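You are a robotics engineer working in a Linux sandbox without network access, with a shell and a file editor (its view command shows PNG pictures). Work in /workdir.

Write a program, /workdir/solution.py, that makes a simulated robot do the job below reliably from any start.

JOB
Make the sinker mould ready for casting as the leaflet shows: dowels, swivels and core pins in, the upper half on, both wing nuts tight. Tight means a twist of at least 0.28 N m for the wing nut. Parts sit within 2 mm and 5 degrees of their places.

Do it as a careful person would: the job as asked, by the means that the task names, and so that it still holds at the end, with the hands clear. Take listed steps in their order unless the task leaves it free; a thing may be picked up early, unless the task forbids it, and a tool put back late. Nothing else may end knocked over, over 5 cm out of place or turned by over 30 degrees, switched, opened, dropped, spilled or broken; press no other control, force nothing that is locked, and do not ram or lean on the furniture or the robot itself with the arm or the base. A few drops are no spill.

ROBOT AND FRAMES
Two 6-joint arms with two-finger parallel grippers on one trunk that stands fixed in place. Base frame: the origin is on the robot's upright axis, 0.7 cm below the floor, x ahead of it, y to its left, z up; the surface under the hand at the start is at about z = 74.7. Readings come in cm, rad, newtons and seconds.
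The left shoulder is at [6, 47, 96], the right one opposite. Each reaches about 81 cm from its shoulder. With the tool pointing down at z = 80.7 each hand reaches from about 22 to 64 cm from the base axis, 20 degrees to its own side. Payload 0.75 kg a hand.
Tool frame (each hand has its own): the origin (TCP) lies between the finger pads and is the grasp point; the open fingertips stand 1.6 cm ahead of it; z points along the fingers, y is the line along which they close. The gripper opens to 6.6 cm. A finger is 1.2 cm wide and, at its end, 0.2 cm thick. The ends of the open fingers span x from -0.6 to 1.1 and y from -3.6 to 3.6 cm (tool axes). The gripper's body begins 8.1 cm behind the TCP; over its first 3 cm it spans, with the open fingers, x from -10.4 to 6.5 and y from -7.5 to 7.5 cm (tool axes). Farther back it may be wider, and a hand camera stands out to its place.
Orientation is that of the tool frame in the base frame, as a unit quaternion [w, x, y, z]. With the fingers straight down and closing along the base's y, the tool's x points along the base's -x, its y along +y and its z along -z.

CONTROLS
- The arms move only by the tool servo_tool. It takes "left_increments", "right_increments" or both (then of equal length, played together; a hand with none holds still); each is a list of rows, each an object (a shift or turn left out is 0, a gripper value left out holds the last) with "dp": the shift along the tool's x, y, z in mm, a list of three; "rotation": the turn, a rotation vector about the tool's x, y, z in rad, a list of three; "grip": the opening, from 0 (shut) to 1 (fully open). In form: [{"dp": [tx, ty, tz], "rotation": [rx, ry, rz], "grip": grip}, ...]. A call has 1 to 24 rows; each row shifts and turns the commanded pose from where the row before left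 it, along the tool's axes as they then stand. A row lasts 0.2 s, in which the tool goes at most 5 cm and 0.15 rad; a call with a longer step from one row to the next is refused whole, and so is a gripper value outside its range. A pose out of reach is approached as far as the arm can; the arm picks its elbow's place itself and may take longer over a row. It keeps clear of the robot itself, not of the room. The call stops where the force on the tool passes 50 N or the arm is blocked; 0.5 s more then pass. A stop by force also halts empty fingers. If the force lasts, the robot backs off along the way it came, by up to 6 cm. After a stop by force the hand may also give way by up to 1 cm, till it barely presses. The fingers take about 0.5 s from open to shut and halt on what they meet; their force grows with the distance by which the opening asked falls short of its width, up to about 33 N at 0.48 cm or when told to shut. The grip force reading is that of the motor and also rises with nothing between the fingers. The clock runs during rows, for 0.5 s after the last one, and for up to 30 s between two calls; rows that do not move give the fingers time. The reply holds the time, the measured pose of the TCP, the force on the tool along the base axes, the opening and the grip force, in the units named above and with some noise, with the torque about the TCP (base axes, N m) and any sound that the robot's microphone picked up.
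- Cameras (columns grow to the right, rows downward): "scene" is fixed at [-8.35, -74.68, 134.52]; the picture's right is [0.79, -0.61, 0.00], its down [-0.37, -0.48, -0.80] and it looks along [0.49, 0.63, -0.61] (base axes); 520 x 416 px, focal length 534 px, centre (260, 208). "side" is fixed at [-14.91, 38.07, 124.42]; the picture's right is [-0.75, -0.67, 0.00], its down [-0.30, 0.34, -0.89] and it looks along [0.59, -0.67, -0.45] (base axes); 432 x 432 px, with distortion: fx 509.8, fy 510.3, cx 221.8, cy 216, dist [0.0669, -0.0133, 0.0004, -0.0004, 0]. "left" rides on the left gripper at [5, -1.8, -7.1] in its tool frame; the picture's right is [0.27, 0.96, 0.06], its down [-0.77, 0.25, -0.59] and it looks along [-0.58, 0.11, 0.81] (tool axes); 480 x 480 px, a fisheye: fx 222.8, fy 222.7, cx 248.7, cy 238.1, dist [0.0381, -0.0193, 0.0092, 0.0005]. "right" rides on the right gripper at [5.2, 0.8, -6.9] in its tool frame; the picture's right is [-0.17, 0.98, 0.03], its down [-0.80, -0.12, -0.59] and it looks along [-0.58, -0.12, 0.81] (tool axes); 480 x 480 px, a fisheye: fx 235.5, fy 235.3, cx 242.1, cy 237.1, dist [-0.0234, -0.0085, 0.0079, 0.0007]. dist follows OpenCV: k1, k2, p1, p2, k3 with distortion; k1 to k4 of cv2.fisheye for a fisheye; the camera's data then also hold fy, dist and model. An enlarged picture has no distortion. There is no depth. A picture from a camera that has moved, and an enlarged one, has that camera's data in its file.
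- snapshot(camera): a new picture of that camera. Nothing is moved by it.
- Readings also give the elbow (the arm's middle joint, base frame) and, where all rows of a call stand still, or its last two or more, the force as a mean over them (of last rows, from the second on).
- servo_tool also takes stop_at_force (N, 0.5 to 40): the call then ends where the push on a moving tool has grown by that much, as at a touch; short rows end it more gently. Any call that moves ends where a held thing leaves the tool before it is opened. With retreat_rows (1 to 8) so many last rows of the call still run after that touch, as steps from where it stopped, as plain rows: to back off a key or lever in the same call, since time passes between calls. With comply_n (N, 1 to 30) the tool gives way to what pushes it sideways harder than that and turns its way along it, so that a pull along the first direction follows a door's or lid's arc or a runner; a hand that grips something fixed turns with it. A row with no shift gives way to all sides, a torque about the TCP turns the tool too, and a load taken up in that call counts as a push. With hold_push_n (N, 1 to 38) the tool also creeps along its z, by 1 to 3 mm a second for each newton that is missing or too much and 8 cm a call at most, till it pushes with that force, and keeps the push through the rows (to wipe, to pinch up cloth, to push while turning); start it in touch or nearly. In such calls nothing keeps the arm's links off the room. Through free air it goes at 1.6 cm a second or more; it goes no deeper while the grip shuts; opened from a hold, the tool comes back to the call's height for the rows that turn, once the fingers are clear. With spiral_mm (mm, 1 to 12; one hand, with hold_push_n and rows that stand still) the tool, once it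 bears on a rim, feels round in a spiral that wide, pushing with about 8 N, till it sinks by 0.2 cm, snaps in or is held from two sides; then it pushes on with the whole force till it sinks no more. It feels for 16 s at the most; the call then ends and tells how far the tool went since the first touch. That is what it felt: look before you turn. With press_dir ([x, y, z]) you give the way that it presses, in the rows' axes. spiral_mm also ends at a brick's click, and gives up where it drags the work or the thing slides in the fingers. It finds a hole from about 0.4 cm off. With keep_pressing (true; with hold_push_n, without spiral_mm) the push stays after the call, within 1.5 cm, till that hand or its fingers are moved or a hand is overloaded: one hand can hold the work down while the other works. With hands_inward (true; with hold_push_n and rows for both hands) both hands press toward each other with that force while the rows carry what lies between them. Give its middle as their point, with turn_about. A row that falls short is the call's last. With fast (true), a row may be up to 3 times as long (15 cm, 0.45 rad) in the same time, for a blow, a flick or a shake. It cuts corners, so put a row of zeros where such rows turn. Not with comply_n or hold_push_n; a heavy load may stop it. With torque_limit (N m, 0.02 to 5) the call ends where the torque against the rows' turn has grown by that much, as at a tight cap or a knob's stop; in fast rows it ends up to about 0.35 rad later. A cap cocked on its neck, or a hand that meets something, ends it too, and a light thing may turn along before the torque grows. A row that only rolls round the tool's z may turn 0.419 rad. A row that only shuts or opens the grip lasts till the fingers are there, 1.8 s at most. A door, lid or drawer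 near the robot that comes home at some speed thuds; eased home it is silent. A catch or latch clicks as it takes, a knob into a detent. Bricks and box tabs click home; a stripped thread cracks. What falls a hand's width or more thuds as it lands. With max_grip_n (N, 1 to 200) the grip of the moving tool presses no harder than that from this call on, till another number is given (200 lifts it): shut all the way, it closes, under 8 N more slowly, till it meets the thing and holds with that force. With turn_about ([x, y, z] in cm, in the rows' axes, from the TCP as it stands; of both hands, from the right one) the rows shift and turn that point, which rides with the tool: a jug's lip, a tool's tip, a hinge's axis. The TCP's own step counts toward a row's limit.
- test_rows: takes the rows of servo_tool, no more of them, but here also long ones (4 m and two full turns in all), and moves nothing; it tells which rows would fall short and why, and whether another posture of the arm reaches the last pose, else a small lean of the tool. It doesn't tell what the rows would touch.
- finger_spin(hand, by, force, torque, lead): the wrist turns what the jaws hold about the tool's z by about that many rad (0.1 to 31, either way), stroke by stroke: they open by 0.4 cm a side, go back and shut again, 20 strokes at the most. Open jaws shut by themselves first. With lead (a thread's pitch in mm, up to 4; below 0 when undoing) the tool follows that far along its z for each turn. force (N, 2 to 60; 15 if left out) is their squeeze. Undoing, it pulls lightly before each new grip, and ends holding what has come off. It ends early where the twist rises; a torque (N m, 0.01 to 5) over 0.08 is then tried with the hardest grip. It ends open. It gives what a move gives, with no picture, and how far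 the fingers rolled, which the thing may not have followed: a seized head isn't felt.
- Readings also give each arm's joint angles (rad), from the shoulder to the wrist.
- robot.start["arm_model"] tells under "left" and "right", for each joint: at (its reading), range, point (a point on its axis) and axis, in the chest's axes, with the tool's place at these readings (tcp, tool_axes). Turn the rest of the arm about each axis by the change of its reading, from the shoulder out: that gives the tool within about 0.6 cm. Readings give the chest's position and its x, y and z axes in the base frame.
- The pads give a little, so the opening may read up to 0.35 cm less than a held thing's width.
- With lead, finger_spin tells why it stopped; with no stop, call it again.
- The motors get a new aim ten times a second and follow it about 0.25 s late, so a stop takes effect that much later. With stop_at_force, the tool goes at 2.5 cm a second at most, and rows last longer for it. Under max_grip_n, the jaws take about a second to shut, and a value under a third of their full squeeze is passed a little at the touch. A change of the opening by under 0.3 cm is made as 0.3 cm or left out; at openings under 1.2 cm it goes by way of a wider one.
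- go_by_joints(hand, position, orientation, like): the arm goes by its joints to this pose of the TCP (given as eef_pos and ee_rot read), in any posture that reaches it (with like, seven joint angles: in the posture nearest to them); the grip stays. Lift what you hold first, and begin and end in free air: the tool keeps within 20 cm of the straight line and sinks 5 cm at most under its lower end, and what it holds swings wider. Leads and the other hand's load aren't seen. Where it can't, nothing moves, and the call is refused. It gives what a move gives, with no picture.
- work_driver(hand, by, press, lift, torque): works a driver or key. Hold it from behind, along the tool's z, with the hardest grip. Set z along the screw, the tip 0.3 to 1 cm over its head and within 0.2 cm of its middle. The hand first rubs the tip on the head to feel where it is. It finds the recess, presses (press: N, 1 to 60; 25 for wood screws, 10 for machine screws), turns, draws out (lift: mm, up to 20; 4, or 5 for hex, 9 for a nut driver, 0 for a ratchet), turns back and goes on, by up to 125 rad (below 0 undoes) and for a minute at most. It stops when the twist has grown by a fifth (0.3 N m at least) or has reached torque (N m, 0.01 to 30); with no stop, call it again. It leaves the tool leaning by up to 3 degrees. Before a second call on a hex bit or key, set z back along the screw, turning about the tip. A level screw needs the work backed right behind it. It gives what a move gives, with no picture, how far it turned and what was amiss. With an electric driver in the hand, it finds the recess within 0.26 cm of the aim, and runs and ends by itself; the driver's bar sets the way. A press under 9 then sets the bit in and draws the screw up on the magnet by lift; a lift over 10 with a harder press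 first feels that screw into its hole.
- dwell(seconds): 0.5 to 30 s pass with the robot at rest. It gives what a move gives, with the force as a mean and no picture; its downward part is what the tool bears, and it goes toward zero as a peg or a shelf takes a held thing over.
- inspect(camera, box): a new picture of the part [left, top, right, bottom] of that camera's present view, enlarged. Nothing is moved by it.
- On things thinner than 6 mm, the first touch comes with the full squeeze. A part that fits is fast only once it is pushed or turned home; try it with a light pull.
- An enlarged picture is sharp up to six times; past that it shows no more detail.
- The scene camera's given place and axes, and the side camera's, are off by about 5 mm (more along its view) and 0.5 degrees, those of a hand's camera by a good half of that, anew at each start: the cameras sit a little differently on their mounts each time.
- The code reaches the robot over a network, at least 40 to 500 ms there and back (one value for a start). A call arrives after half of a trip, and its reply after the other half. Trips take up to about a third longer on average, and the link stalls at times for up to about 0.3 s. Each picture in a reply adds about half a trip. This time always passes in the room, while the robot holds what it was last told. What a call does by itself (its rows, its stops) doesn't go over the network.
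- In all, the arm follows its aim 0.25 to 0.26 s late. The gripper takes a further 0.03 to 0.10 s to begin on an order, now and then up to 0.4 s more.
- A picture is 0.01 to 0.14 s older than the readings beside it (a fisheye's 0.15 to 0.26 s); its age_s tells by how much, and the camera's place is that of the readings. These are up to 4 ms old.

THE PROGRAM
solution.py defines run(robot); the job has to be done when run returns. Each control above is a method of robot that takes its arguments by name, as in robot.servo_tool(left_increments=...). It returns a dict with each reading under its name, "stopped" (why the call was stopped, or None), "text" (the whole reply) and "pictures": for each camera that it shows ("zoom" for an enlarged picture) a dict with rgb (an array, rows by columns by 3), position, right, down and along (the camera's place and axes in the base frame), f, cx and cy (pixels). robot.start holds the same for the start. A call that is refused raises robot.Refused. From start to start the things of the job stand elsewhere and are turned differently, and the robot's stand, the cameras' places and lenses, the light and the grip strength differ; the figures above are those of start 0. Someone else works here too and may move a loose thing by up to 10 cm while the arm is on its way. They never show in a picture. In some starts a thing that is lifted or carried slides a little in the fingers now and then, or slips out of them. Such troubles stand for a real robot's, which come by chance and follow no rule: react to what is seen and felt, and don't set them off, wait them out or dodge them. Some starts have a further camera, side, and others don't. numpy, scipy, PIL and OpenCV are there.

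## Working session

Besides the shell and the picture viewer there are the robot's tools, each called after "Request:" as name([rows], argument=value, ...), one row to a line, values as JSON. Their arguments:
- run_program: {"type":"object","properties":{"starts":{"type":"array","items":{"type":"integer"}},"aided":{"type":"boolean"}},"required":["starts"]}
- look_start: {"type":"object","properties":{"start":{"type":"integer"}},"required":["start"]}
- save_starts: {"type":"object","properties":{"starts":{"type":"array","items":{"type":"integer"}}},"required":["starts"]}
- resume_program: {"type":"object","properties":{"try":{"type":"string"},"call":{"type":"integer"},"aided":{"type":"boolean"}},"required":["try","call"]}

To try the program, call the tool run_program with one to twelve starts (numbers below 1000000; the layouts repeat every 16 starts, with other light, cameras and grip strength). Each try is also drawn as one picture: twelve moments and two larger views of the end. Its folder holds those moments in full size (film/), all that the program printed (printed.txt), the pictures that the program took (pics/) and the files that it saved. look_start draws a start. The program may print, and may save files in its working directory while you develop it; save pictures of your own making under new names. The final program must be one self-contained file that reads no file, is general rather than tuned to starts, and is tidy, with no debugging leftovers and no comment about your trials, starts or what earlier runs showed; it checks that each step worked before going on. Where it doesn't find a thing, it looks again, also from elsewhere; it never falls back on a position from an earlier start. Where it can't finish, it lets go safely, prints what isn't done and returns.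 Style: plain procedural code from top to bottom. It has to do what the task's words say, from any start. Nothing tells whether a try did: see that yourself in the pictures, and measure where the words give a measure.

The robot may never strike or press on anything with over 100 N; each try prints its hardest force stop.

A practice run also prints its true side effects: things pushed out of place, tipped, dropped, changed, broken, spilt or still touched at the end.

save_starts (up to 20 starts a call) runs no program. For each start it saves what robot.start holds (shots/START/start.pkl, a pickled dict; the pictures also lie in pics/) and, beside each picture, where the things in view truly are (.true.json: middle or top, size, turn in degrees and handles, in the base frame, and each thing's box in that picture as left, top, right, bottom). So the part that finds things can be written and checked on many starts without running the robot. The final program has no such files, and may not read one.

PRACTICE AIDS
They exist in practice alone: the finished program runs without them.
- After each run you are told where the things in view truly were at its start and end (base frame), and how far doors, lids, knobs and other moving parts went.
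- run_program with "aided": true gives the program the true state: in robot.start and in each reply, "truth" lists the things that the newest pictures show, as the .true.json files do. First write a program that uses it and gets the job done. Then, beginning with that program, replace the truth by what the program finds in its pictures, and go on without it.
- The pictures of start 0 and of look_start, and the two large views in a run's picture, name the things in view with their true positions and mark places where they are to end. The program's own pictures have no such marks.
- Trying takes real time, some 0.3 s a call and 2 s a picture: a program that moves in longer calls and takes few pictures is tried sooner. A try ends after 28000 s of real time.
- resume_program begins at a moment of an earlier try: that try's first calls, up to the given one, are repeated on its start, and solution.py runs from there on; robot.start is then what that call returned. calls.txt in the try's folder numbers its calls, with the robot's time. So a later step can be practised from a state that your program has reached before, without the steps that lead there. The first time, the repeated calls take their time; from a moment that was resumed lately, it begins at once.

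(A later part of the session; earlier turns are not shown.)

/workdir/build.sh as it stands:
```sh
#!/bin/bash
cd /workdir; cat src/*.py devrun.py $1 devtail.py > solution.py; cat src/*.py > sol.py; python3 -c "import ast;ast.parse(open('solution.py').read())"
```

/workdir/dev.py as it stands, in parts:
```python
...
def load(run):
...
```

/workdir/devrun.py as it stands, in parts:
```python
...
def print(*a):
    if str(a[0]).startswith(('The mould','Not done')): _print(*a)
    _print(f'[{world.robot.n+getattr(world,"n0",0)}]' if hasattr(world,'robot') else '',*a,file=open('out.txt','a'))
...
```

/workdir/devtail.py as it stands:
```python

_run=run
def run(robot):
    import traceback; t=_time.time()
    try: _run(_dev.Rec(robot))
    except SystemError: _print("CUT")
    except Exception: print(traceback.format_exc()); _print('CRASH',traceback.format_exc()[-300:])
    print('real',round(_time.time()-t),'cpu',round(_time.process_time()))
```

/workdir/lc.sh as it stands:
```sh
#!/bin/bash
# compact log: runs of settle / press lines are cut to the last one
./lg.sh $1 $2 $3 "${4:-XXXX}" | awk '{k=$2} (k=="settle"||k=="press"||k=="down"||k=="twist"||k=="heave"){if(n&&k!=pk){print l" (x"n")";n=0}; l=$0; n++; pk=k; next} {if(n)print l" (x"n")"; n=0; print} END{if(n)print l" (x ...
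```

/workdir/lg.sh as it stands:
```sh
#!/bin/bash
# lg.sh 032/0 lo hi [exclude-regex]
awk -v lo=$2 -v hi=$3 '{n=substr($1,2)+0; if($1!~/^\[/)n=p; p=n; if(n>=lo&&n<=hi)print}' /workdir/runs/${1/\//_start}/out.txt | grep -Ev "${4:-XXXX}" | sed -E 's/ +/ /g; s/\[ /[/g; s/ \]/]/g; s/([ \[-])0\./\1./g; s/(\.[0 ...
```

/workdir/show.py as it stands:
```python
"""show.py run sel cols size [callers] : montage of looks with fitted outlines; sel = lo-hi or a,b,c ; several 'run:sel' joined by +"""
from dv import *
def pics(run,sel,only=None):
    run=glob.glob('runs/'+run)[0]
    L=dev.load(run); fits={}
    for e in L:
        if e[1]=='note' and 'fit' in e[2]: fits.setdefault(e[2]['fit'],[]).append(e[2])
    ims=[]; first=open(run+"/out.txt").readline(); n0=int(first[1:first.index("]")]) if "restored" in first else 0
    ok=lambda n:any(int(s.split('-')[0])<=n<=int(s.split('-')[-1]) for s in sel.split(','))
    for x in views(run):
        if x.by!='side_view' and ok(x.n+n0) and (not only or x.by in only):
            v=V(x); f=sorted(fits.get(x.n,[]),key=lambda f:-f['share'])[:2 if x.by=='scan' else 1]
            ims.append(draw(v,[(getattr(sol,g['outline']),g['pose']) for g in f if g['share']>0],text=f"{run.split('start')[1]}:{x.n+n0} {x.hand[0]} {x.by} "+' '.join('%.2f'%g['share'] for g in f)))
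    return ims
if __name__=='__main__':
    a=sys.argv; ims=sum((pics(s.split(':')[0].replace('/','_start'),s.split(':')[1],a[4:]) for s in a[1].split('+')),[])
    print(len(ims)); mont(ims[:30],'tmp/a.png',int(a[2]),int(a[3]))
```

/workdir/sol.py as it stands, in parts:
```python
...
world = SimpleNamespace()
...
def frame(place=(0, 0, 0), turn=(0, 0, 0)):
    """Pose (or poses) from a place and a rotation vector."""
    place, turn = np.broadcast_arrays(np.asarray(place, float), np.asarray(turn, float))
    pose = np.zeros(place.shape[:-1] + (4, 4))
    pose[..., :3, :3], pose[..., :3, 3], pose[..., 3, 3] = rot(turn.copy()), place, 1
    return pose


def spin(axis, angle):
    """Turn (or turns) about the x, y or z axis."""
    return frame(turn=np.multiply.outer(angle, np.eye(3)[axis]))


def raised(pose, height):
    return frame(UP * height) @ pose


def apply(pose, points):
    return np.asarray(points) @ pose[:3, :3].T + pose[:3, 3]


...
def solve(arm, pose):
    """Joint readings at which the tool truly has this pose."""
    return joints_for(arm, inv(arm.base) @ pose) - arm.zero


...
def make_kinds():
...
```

View /workdir/tmp/a.png

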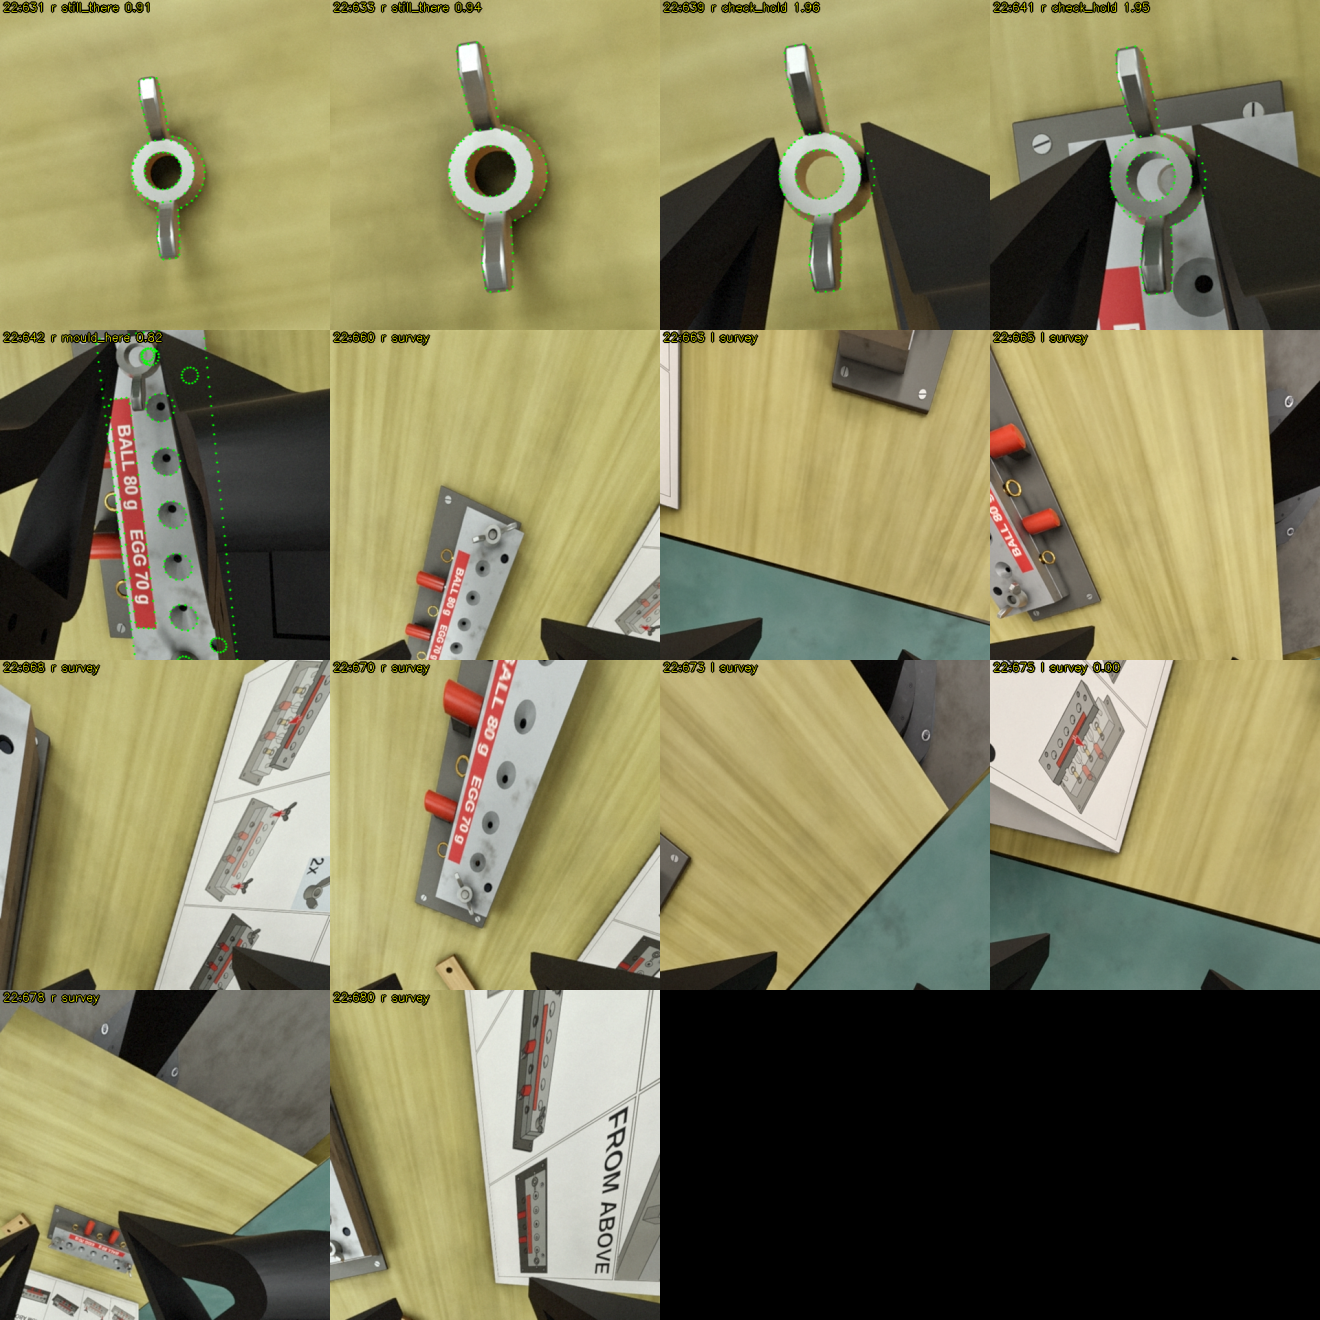

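```bash
cd /workdir && cat > calls.py <<'EOF'
import dev,numpy as np,sys
np.set_printoptions(precision=2,suppress=True,linewidth=200)
r,lo,hi=sys.argv[1],int(sys.argv[2]),int(sys.argv[3])
L=dev.load('runs/'+r.replace('/','_start'))
for e in L:
    if lo<=e[0]<=hi and e[1]=='servo_tool' and 'refused' not in e[3]:
        k=[k for k in e[2] if 'incr' in k][0]; h=k.split('_')[0]; R=e[3]
        print(e[0],h[0],len(e[2][k]),np.array(R[h+'_eef_pos']),np.delete(R[h+'_joint angles'],2),np.array(R[h+'_wrist_force']),np.array(R[h+'_moment']),R[h+'_finger_gap'],R[h+'_gripper_force'],(R['stopped'] or '')[-30:])
EOF
python3 calls.py 041/22 649 658; ./lc.sh 041/15 616 745 "convey|mould|settle" | cut -c1-200 | head -60
```

```text
649 r 5 [56.11 -3.16 81.03] [0.6  1.02 0.88 0.56 0.81 2.18] [2.7 1.2 2.7] [-0.07  0.07  0.04] 1.56 32.5 
650 r 5 [56.12 -3.17 81.01] [0.6  1.01 0.89 0.57 0.8  2.18] [ 0.  -1.8  6.6] [-0.11  0.14  0.04] 1.56 33.0 
651 r 5 [56.11 -3.19 80.99] [0.6  1.01 0.91 0.58 0.79 2.16] [-0.7 -1.7  8. ] [-0.06  0.13  0.1 ] 1.56 33.4 
652 r 5 [56.07 -3.22 81.  ] [0.6  1.01 0.9  0.57 0.79 2.17] [-2.8 -1.5 -0.6] [ 0.06 -0.05 -0.04] 1.56 32.7 
653 r 4 [55.89 -3.29 80.47] [0.6  1.02 0.89 0.56 0.81 2.18] [1.7 2.8 2.2] [ 0.11 -0.11 -0.08] 1.54 32.9 
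654 r 24 [55.65 -3.68 80.97] [0.71 0.9  1.09 0.07 0.54 1.15] [-21.3 -19.5  19.6] [-0.06  0.45  0.08] 0.53 33.0 
655 r 24 [56.02 -3.38 81.19] [0.71 0.91 1.09 0.06 0.52 0.85] [ 0.2 -0.4  0.8] [ 0.02 -0.08  0.02] 0.0 26.0 d pose is now the measured one
656 r 4 [56.02 -3.39 81.19] [0.71 0.91 1.09 0.06 0.52 0.85] [-1.3  0.2  0.6] [ 0.03 -0.06 -0.02] 0.0 25.5 
657 r 1 [55.97 -3.01 81.52] [0.71 0.91 1.08 0.05 0.52 0.85] [1.6 2.9 0.5] [ 0.12 -0.09 -0.03] 0.97 0.1 
658 r 8 [55.73 -4.84 84.61] [0.69 0.81 1.16 0.08 0.55 0.81] [ 3.8  3.2 -3.3] [-0.01 -0.08 -0.01] 1.0 0.1 
[616] PLAN wing nut right 3.9 final .35 [.63 1.05 .98 .82 .95 -1.65] [.73 .66 1.55 .95 .55 -1.51] [7.6 .]
[620] seen wing nut [6.171 4.385 -2.816] [-.02 -.015 -. -.006 .002 .017] .73
[622] seen wing nut [6.19 4.421 -2.818] [.018 .036 -.002 -.002 -.003 .009] .71
[629] gripped .24 .35 [-.002 .032 -.02] [.022 -.042 -.002 -.012 .007 .001]
[631] held [.124 -.029 .189 .002 -.002 .001] .32 .49 .24 w [-.042 .011 -.224] (T [49.0 -2.7 78.4] 102.0 6)
[633] held [-.063 .067 -.029 -.006 .017 -.] .54 .54 .24 w [-.026 -.067 .064] (T [43.0 -4.0 84.4] 80.0 5)
[648] press 7 [-.05 .003 .042] 2.939 [.9 2.7 11.4] (x2)
[649] rub [.06 -.056 -.101 .002 . -.001] 2.838 [-3.1 -2.6 4.7]
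[654] nut [. . 2.918] 0 .0
[656] nut [. . 2.918] 0 .0
[656] TROUBLE the wing nut is not on its stud
[661] candidate wing nut .95
[663] seen wing nut [15.461 -3.181 -1.98] [.08 -.066 -. -.002 -.003 -.015] .43
[667] pinpoint wing nut [15.465 -3.167 -2.001] [.083 -.053 -.022 -.083 -.045 .] .52 6 (T [39.3 -9.0 75.1] -24.0 98)
[675] PLAN wing nut right 6.14 relay 3.84 [.83 .8 1.35 .07 .97 -.43] [1.03 .68 1.61 -.2 .9 1.76] [16.3 -10.3]
[677] seen wing nut [15.577 -2.922 -2.002] [.112 .245 -.001 -. -. .178] .36
[677] TROUBLE the wing nut is not where it was
[682] candidate wing nut .94
[684] seen wing nut [15.53 -3.123 -1.979] [.041 .068 . .002 . -.013] .6
[688] pinpoint wing nut [15.496 -3.177 -1.917] [.008 .014 .062 .134 -.097 -.033] .55 2 (T [39.3 -9.0 75.1] -24.0 98)
[696] PLAN wing nut right 16.34 relay 3.84 [.91 .77 1.44 -.21 .87 -.19] [1.03 .68 1.61 -.2 .9 1.76] [16.3 -10.3]
[698] seen wing nut [15.57 -3.249 -1.917] [.073 -.072 . . -.001 -.001] .5
[700] seen wing nut [15.56 -3.266 -1.916] [-.01 -.017 . . -.001 .018] .54
[712] gripped 3.74 3.84 [-.028 -.011 -.209] [-.068 .034 .22 -.001 .006 .004]
[714] held [-.083 -.011 .211 .023 .013 -.001] .8 .8 3.74 w [-.084 .064 -.201] (T [39.0 -9.0 77.8] -23.0 99)
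[716] held [-.038 -.002 -. .009 .014 -.001] .94 .94 3.74 w [.02 .031 .006] (T [31.2 -9.0 78.5] -130.0 94)
[720] PLAN wing nut right 2.74 final 3.84 [.62 .88 1.53 .92 1.27 -2.46] [.7 .64 1.64 1.05 .53 1.49] [9.9 -.]
[723] seen wing nut [15.694 -11.542 -1.979] [.102 .258 . -.001 -. -.001] .35
[723] TROUBLE the wing nut is not where it was
[728] candidate wing nut .71
[730] seen wing nut [15.794 -11.447 -1.979] [.078 .021 . -.001 . .063] .35
[735] pinpoint wing nut [15.771 -11.393 -1.694] [.055 .075 .285 -.352 .204 .016] .68 3 (T [31.4 -9.4 75.1] -129.0 117)
[743] PLAN wing nut right 6.16 relay 3.84 [.88 .67 1.64 .2 .86 1.35] [.69 .51 1.96 .35 .64 -1.61] [24.6 -6.6]
[745] seen wing nut [15.739 -11.464 -1.694] [-.032 -.071 -. -.001 .002 -.006] .75
```

```bash
cd /workdir && python3 show.py 041/15:616-725 6 230 still_there check_hold see_nut side
```

```text
18
```

View /workdir/tmp/a.png

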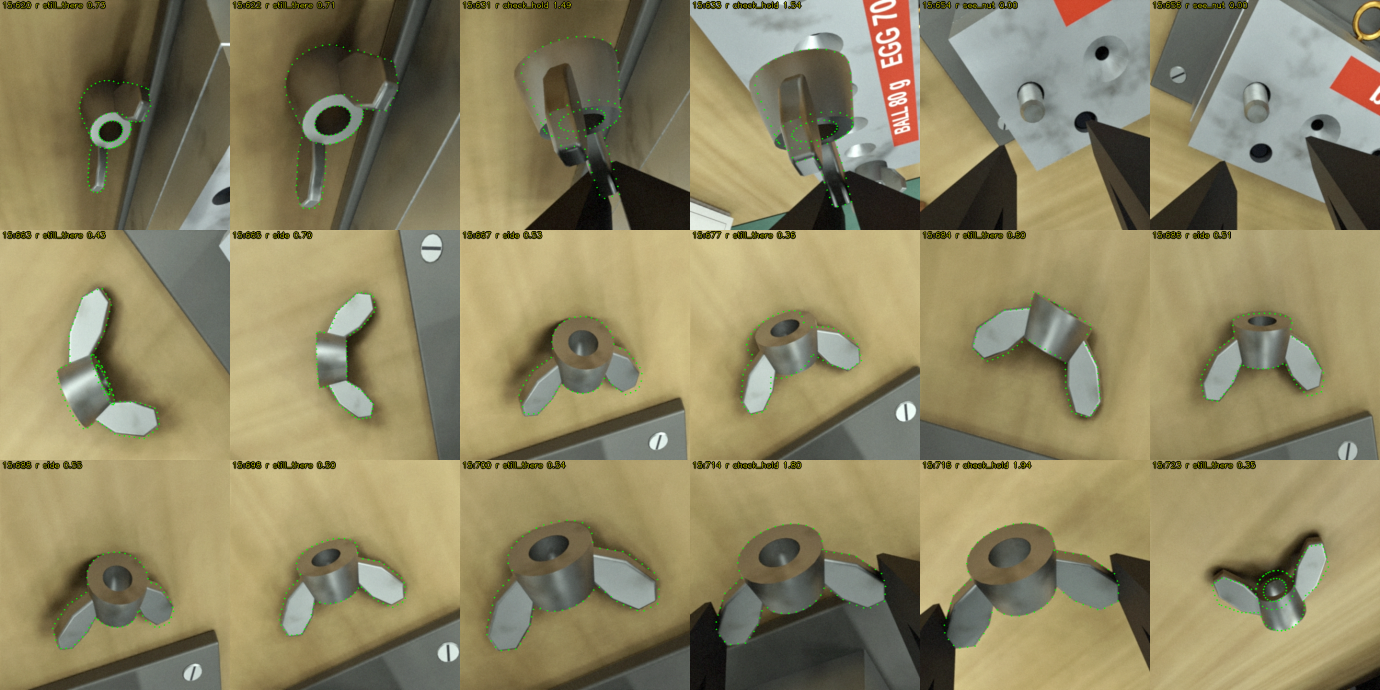

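```bash
cd /workdir && cat > off.py <<'EOF'
"""offline: load a checkpoint"""
import pickle,glob,numpy as np
from sol import *
np.set_printoptions(precision=2,suppress=True,linewidth=200)
def load(r,n):
    import dev
    d0='runs/'+r.replace('/','_start')
    f=glob.glob(f'{d0}/ck_{n}_*.pkl')[0]; d=pickle.load(open(f,'rb'))
    rep=[e[3] for e in dev.load(d0) if e[1]=='servo_tool' and e[0]<=n and 'refused' not in e[3]][-1]
    world.__dict__.update(d,reply=rep); make_kinds()
    world.parts=[SimpleNamespace(**dict(p,kind=[k for k in world.kinds if k.name==p['kind']][0])) for p in d['saved']]
    for p in world.parts: p.seat=None if p.seat is None else p.kind.seats[p.seat]
EOF
./build.sh x0.py; ls runs/041_start20/ck*|tr '\n' ' ' | sed 's/runs.041_start20.//g'; ./lc.sh 041/20 317 350 convey | cut -c1-160; python3 - <<'EOF'
from off import *
import dev
load('041/20',317)
st=dev.load('runs/041_start20')[0][3]
print(st['arm_model']['left']['range'])
for a in world.arms: print(a.links,a.crank,a.zero,apply(a.base,a.shoulder))
print(world.leaflet[0][:2,3])
a=world.arms[1]; S=apply(a.base,a.shoulder)
for t in (0,20,30,40,48,54):
  o=[]
  for lim in (.52,.45,.3):
    rs=np.arange(40,82,.25); P=frame(np.c_[S[0]+0*rs,S[1]+rs,-2.7+0*rs])@spin(2,np.pi/2)@spin(1,np.pi-np.radians(t))@frame([0,0,-1.6])
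    q=solve(a,P); q4=solve(a,raised(P,4)); ok=(q[:,2]>lim); o.append((rs[ok].max(),q[ok][-1,1].round(2),rs[ok&(q[:,1]<1.2)].max()))
  print(t,o)
EOF
```

```text
ck_117_dow.pkl ck_148_dow.pkl ck_171_dow.pkl ck_202_dow.pkl ck_228_swi.pkl ck_251_swi.pkl ck_257_swi.pkl ck_279_swi.pkl ck_310_swi.pkl ck_317_swi.pkl ck_324_swi.pkl ck_350_swi.pkl ck_354_swi.pkl ck_362_swi.pkl ck_366_swi.pkl ck_370_swi.pkl ck_374_swi.pkl ck_382_swi.pkl ck_386_swi.pkl ck_390_swi.pkl ck_393_swi.pkl ck_397_swi.pkl ck_404_swi.pkl ck_408_swi.pkl ck_411_swi.pkl ck_418_swi.pkl ck_422_swi.pkl ck_426_swi.pkl ck_430_swi.pkl ck_434_swi.pkl ck_437_swi.pkl ck_441_swi.pkl ck_61_cal.pkl [317] pinpoint swivel [-.013 -1.922 -.064] [-.003 -.001 -.018 -.001 .009 -.001] .89 13 (T [49.1 -7.4 77.5] -87.0 0)
[317] sits swivel [-.013 .005 .017 .001 .01 -.002]
[317] PLAN swivel right .7 final .88 [.52 1.1 .78 .41 1.02 -.88] [.88 1. .89 -.3 1.05 1.01] [-5.9 -2.]
[319] seen swivel [2.184 6.269 -2.349] [.003 .194 -.001 -.003 -.007 .002] .88
[321] seen swivel [2.184 6.269 -2.349] [. . . . . -.07] .0
[321] TROUBLE the swivel is not where it was
[326] candidate swivel .51
[328] seen swivel [-2.891 .708 .439] [-.275 .005 -. -.002 -. .061] .17
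[330] mould [-.019 -.016 -.044 -.002 .001 -.001] .95
[331] pinpoint swivel [-2.616 .704 .439] [. . . . . .] .0 0 (T [49.1 -7.4 77.5] -87.0 0)
[331] candidate swivel .5
[333] seen swivel [-4.18 .114 .439] [-.147 .151 -. -.001 -.001 -.055] .16
[335] mould [.005 -.002 -.015 -.001 .001 -.001] .95
[336] pinpoint swivel [-4.034 -.036 .439] [. . . . . .] .0 0 (T [49.1 -7.4 77.5] -87.0 0)
[336] candidate swivel .49
[338] seen swivel [3.34 .964 .439] [.184 .064 -. .001 -. -.065] .21
[340] mould [.034 .055 -.03 -. . -.] .96
[341] pinpoint swivel [3.156 .899 .439] [. . . . . .] .0 0 (T [49.5 -13.2 77.5] -86.0 0)
[345] candidate swivel .68
[347] seen swivel [-6.797 10.84 -2.348] [.012 .079 -.001 .002 .007 -.006] .77
[347] TROUBLE no hand can bring the swivel to its place
[[-3.05433, 3.05433], [-1.81514, 1.22173], [0.0, 0.0], [0.03491, 3.10669], [-3.05433, 3.05433], [-1.8326, 2.19911], [-3.05433, 3.05433]]
(np.float64(30.579946043117864), np.float64(29.99845662696666), np.float64(19.972653804639982)) 0.1960073423903526 [-0.   -0.    0.01  0.06 -0.    0.01] [-57.01 -41.81  18.72]
(np.float64(30.580967937591513), np.float64(30.007555715186125), np.float64(19.973156986315406)) 0.19594403006797778 [ 0.01  0.   -0.   -0.06 -0.05 -0.01] [ 36.67 -48.15  18.49]
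[ 5.22 12.76]
0 [(np.float64(59.75), np.float64(1.2), np.float64(59.5)), (np.float64(60.0), np.float64(1.23), np.float64(59.5)), (np.float64(60.5), np.float64(1.32), np.float64(59.5))]
20 [(np.float64(67.0), np.float64(1.21), np.float64(66.75)), (np.float64(67.25), np.float64(1.24), np.float64(66.75)), (np.float64(67.75), np.float64(1.31), np.float64(66.75))]
30 [(np.float64(70.5), np.float64(1.25), np.float64(69.75)), (np.float64(70.75), np.float64(1.28), np.float64(69.75)), (np.float64(71.0), np.float64(1.31), np.float64(69.75))]
40 [(np.float64(73.25), np.float64(1.27), np.float64(72.25)), (np.float64(73.75), np.float64(1.32), np.float64(72.25)), (np.float64(74.0), np.float64(1.36), np.float64(72.25))]
48 [(np.float64(75.25), np.float64(1.31), np.float64(73.5)), (np.float64(75.75), np.float64(1.36), np.float64(73.5)), (np.float64(76.0), np.float64(1.4), np.float64(73.5))]
54 [(np.float64(76.5), np.float64(1.34), np.float64(74.0)), (np.float64(76.75), np.float64(1.37), np.float64(74.0)), (np.float64(77.25), np.float64(1.44), np.float64(74.0))]
```

```bash
cd /workdir && cat show.py | head -40; ./lc.sh 041/15 953 1012 "convey|mould" | cut -c1-200 | head -40
```

```text
"""show.py run sel cols size [callers] : montage of looks with fitted outlines; sel = lo-hi or a,b,c ; several 'run:sel' joined by +"""
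from dv import *
def pics(run,sel,only=None):
    run=glob.glob('runs/'+run)[0]
    L=dev.load(run); fits={}
    for e in L:
        if e[1]=='note' and 'fit' in e[2]: fits.setdefault(e[2]['fit'],[]).append(e[2])
    ims=[]; first=open(run+"/out.txt").readline(); n0=int(first[1:first.index("]")]) if "restored" in first else 0
    ok=lambda n:any(int(s.split('-')[0])<=n<=int(s.split('-')[-1]) for s in sel.split(','))
    for x in views(run):
        if x.by!='side_view' and ok(x.n+n0) and (not only or x.by in only):
            v=V(x); f=sorted(fits.get(x.n,[]),key=lambda f:-f['share'])[:2 if x.by=='scan' else 1]
            ims.append(draw(v,[(getattr(sol,g['outline']),g['pose']) for g in f if g['share']>0],text=f"{run.split('start')[1]}:{x.n+n0} {x.hand[0]} {x.by} "+' '.join('%.2f'%g['share'] for g in f)))
    return ims
if __name__=='__main__':
    a=sys.argv; ims=sum((pics(s.split(':')[0].replace('/','_start'),s.split(':')[1],a[4:]) for s in a[1].split('+')),[])
    print(len(ims)); mont(ims[:30],'tmp/a.png',int(a[2]),int(a[3]))
[953] PLAN wing nut right 6.16 relay 3.84 [.88 .68 1.62 .2 .88 1.34] [.69 .51 1.96 .35 .64 -1.61] [24.6 -6.6]
[955] seen wing nut [15.692 -11.297 -1.638] [-.073 -.086 -.001 -. . .003] .75
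[957] seen wing nut [15.709 -11.305 -1.639] [.017 -.008 -.001 -.001 . .005] .67
[965] settle [-.088 .018 -.078] [-.3 -.1 -.2] 4.1 (x8)
[966] gripped 3.74 3.84 [-.013 -.086 -.081] [.033 .027 .079 .008 .005 .009]
[968] held [.001 .019 .047 . .039 .014] .95 .95 3.74 w [-.02 .001 -.047] (T [31.5 -9.6 77.7] -129.0 117)
[971] held [.012 -.026 .052 .005 -.005 -.001] .95 .95 3.74 w [-.016 .022 -.053] (T [34.1 -18.6 78.6] 20.0 92)
[973] settle [-.054 -.056 -.062] [-.1 .1 .2] .7 (x1)
[975] PLAN wing nut right 2.76 final 3.84 [1.1 .94 1.39 -.65 1.57 2.51] [.7 .64 1.64 1.05 .53 1.49] [9.9 -.]
[978] seen wing nut [25.91 -5.591 -1.981] [-.094 .16 -.001 .001 -.003 .008] .51
[980] seen wing nut [25.756 -5.682 -1.983] [-.154 -.091 -.002 .002 -.003 .002] .41
[985] settle [.031 -.046 .058] [.1 -.5 -.] .0 (x5)
[986] gripped 3.7 3.84 [.048 .055 .032] [.044 -.049 -.027 -.007 .004 -.004]
[988] held [.029 .053 .043 .009 -.018 .01] .65 .65 3.7 w [-.012 .054 -.05] (T [34.3 -18.9 77.8] 19.0 99)
[990] held [-.032 .021 .029 -.006 -. -.001] .76 .76 3.7 w [.003 .021 -.043] (T [42.7 -3.7 83.5] 2.0 2)
[1005] settle [-.004 -.103 -.233] [-.4 -1.4 .6] 5.6 (x14)
[1007] press 4 [.036 .102 .069] 3.007 [-.8 -1.1 9.4] (x1)
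[1009] STOP held thing left the tool
[1009] TROUBLE stopped in row 5 (right hand): the held thing left the tool
```

```bash
cd /workdir && python3 - <<'EOF'
import dev,glob,re,numpy as np
np.set_printoptions(precision=1,suppress=True,linewidth=200)
for d in sorted(glob.glob('runs/036_*')+glob.glob('runs/041_*')):
    T=open(d+'/out.txt').read().split('\n'); L={e[0]:e for e in dev.load(d) if e[1]=='servo_tool'}; nut=False
    for i,l in enumerate(T):
        if 'PLAN' in l: nut='wing nut' in l; w=l.split()[7] if nut else 0
        if nut and (' rub ' in l or 'STOP' in l and 'left the' in l):
            n=int(l[1:l.index(']')]); o=[]
            for k in (n-2,n-1,n):
                if k not in L: continue
                e=L[k]; key=[k for k in e[2] if 'incr' in k][0]; h=key.split('_')[0]
                o.append(f"{len(e[2][key])}r {np.array(e[3][h+'_wrist_force']).round().astype(int)} z{e[3][h+'_eef_pos'][2]:.2f} g{e[3][h+'_finger_gap']}")
            z=next((x.split('[')[2].split(']')[0].split()[-1] for x in T[i:] if ' nut [' in x and 'seen' not in x),'')
            print(d[5:].replace('_start','/'),n,w,' | '.join(o),z)
EOF
```

```text
036/10 517 1.53 1r [ 1 -2  0] z79.97 g1.35 | 4r [0 0 7] z79.87 g1.35 | 22r [-4  3  4] z79.90 g1.35 2.434
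036/10 605 1.53 3r [ 1  0 -1] z79.52 g1.98 | 3r [-2  1  0] z79.55 g2.19 | 2r [ 0  0 -1] z79.53 g1.86 2.388
036/10 636 1.53 1r [1 3 0] z79.74 g1.38 | 4r [2 2 8] z79.58 g1.35 | 22r [-5 -4  1] z80.11 g1.35 2.388
036/10 725 1.53 3r [4 4 2] z79.24 g2.1 | 3r [ 2  1 -1] z79.26 g2.25 | 2r [0 0 0] z79.55 g1.95 
036/11 492 1.73 1r [2 0 0] z81.53 g1.57 | 4r [ 5 -4  3] z81.45 g1.57 | 22r [ 4 -3  0] z81.36 g1.57 2.763
036/11 603 3.94 1r [ 2 -2  0] z82.73 g3.81 | 4r [ 4 -4  2] z82.48 g3.81 | 22r [-2  4  4] z82.59 g3.81 2.695
036/14 541 1.78 1r [ 2  1 -1] z81.01 g1.58 | 4r [0 2 2] z80.77 g1.58 | 22r [-6 -3  4] z80.76 g1.56 2.799
036/14 667 1.78 1r [ 3 -2  0] z81.42 g1.48 | 4r [ 2 -1  3] z81.16 g1.48 | 21r [-5  3  4] z80.98 g1.48 2.825
036/15 532 1.68 1r [ 2 -2 -2] z81.56 g1.56 | 4r [1 0 8] z81.55 g1.54 | 22r [1 0 5] z81.65 g1.54 2.819
036/15 641 1.68 3r [ 1 -1  1] z81.19 g2.3 | 3r [ 0 -1  0] z81.20 g2.47 | 2r [-2  1  0] z81.21 g2.09 
036/18 649 1.76 1r [ 1 -1  5] z82.60 g1.56 | 1r [ 0 -2  4] z82.60 g1.56 | 19r [-4 -5  4] z82.20 g1.54 2.87
036/18 762 1.76 3r [-3 -2  0] z81.87 g2.24 | 3r [2 1 1] z81.88 g2.42 | 2r [-1 -1  0] z81.92 g2.24 2.875
036/18 790 4.0 1r [ 0  1 -1] z83.32 g3.89 | 1r [ 2 -2  1] z83.04 g3.89 | 22r [-2  1 -1] z82.81 g3.89 2.875
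036/8 653 1.58 4r [2 4 4] z80.37 g1.41 | 3r [ 6  5 10] z80.01 g1.39 | 20r [-6 -5  5] z80.22 g1.39 2.374
036/8 806 1.58 3r [ 2 -1  1] z80.35 g1.41 | 5r [ 1 -1  8] z80.18 g1.41 | 20r [-2  1  3] z81.26 g1.41 2.455
036/8 885 1.58 10r [0 0 0] z80.30 g2.09 | 3r [ 0 -1  0] z80.33 g2.18 | 2r [ 1 -1  0] z80.22 g2.02 1.853
036/8 899 1.58 3r [-3  2  4] z79.85 g2.3 | 3r [-5  3  7] z79.88 g2.34 | 2r [0 0 0] z79.92 g2.04 
041/15 506 1.68 3r [ 1 -2  4] z81.60 g1.51 | 4r [ 2 -1 10] z81.60 g1.51 | 22r [ 2 -2  5] z81.70 g1.49 2.808
041/15 614 1.68 3r [ 0 -1  3] z81.20 g2.28 | 3r [ 1 -1  0] z81.20 g2.45 | 2r [0 0 0] z81.19 g2.09 2.918
041/15 649 0.35 3r [0 1 7] z83.16 g0.24 | 3r [ 1  3 11] z83.10 g0.24 | 11r [-3 -3  5] z83.18 g0.24 2.918
041/15 1009 3.84 3r [-1 -1  9] z82.00 g3.67 | 4r [-4 -6 -1] z82.00 g3.67 | 5r [ 1  1 -2] z84.15 g0.0 -1.979
041/19 781 1.62 5r [ 3 -3  0] z80.90 g1.48 | 4r [ 5 -2 -1] z80.75 g1.46 | 17r [-1  0  1] z81.12 g1.44 2.502
041/19 837 1.62 5r [ 2 -1 -1] z80.98 g2.22 | 10r [ 7 -5  4] z80.78 g2.24 | 2r [-2  2  0] z80.71 g1.96 2.092
041/19 889 1.62 3r [ 7 -4 -1] z80.38 g2.24 | 3r [ 9 -4 -2] z80.53 g2.16 | 3r [0 0 0] z80.58 g2.0 1.848
041/19 921 1.62 3r [-8  4  4] z80.80 g2.22 | 3r [-11   5   4] z80.81 g2.4 | 2r [ 2 -1  0] z80.87 g2.06 2.569
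041/19 955 1.62 3r [-4 -3  4] z80.99 g1.4 | 3r [-6 -5 13] z80.97 g1.4 | 13r [-7 -8  4] z81.12 g1.4 2.569
041/19 992 1.62 5r [2 2 0] z81.13 g2.08 | 10r [ 6  6 -1] z80.96 g2.24 | 2r [ 1  1 -1] z80.80 g1.98 2.244
041/19 1057 1.62 5r [4 2 0] z80.70 g2.1 | 10r [4 2 2] z80.67 g2.18 | 2r [-1 -2 -1] z80.49 g2.02 1.822
041/19 1072 1.62 3r [-3 -4  4] z80.77 g2.32 | 3r [-5 -5  7] z80.81 g2.36 | 2r [2 1 0] z80.86 g2.14 
041/22 551 1.71 5r [3 2 0] z80.61 g1.57 | 5r [-2 -2  0] z80.66 g1.57 | 22r [ 0 -1  1] z80.44 g1.56 2.565
041/22 627 1.71 3r [0 0 4] z80.21 g2.21 | 3r [1 0 4] z80.23 g2.35 | 2r [1 0 0] z80.23 g2.11 -2.006
041/22 655 1.71 4r [2 3 2] z80.47 g1.54 | 24r [-21 -20  20] z80.97 g0.53 | 24r [0 0 1] z81.19 g0.0 -2.006
041/23 540 1.74 5r [0 0 0] z80.65 g1.62 | 4r [-1  0  5] z80.44 g1.6 | 22r [-1 -1  6] z80.39 g1.6 2.658
041/23 611 1.74 10r [0 0 0] z80.30 g2.23 | 3r [-1 -1  1] z80.30 g2.36 | 2r [-1 -1  0] z80.29 g2.23 1.922
041/23 622 1.74 3r [3 1 0] z80.30 g2.29 | 3r [ 2 -1  0] z80.30 g2.48 | 2r [0 0 0] z80.28 g2.18 2.686
041/23 647 1.74 5r [0 1 0] z80.83 g1.58 | 4r [2 1 1] z80.65 g1.58 | 22r [-2 -2  3] z80.79 g1.57 2.686
041/23 733 1.74 3r [3 2 3] z80.15 g2.36 | 3r [ 1 -1  3] z80.15 g2.48 | 2r [-1 -1  0] z80.09 g2.2 
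041/25 507 1.6 5r [-1 -3  8] z80.82 g1.37 | 4r [2 3 0] z80.42 g1.37 | 21r [-4 -6  4] z80.68 g1.37 2.382
041/25 586 1.6 3r [0 2 0] z80.09 g2.09 | 3r [ 2 -2  0] z80.10 g2.18 | 2r [ 1  0 -1] z80.10 g2.06 2.407
041/25 612 3.64 5r [1 0 1] z81.43 g3.53 | 4r [0 1 1] z81.25 g3.53 | 22r [ 4 -2  1] z80.88 g3.53 2.407
041/25 686 3.64 3r [ 0  0 -1] z80.08 g1.99 | 3r [-2  1  1] z80.09 g2.11 | 2r [0 0 1] z80.09 g1.94 
041/32 617 1.55 5r [-1  0  2] z81.64 g1.41 | 5r [2 1 1] z81.37 g1.41 | 22r [0 1 2] z81.35 g1.41 2.423
041/32 740 1.55 5r [-4 -4  1] z81.70 g1.34 | 3r [-6 -6  7] z81.55 g1.34 | 22r [-11 -12  10] z81.57 g1.34 2.427
041/33 565 1.61 5r [2 2 0] z81.70 g1.44 | 4r [3 3 0] z81.49 g1.4 | 20r [-3 -4  5] z81.73 g1.4 2.437
041/33 669 1.61 5r [ 2 -1  0] z82.00 g1.47 | 4r [ 2 -2  3] z81.78 g1.44 | 22r [-4  2  6] z81.69 g1.44 2.415
041/33 745 1.61 3r [-3  2  0] z81.60 g2.1 | 3r [-1  0  7] z81.61 g2.31 | 2r [-1  0  1] z81.61 g2.03 
041/34 546 1.76 5r [2 0 0] z82.59 g1.62 | 5r [-2 -2  6] z82.38 g1.62 | 21r [-6 -4  5] z81.96 g1.62 2.89
041/34 649 1.76 3r [2 3 0] z81.85 g2.2 | 3r [3 2 1] z81.86 g2.38 | 2r [-1 -1  0] z81.90 g2.17 2.828
041/34 678 4.01 5r [ 1 -1  1] z83.23 g3.9 | 3r [-1  1  5] z83.10 g3.9 | 22r [-5  5  8] z82.82 g3.9 2.828
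041/37 523 1.57 4r [1 1 5] z81.64 g1.4 | 3r [ 1  0 14] z81.62 g1.4 | 22r [-4 -4  4] z82.01 g1.4 2.584
041/37 666 1.57 5r [ 1 -1 -1] z81.75 g1.44 | 5r [ 0 -1  7] z81.60 g1.42 | 22r [0 1 9] z81.58 g1.42 2.541
```

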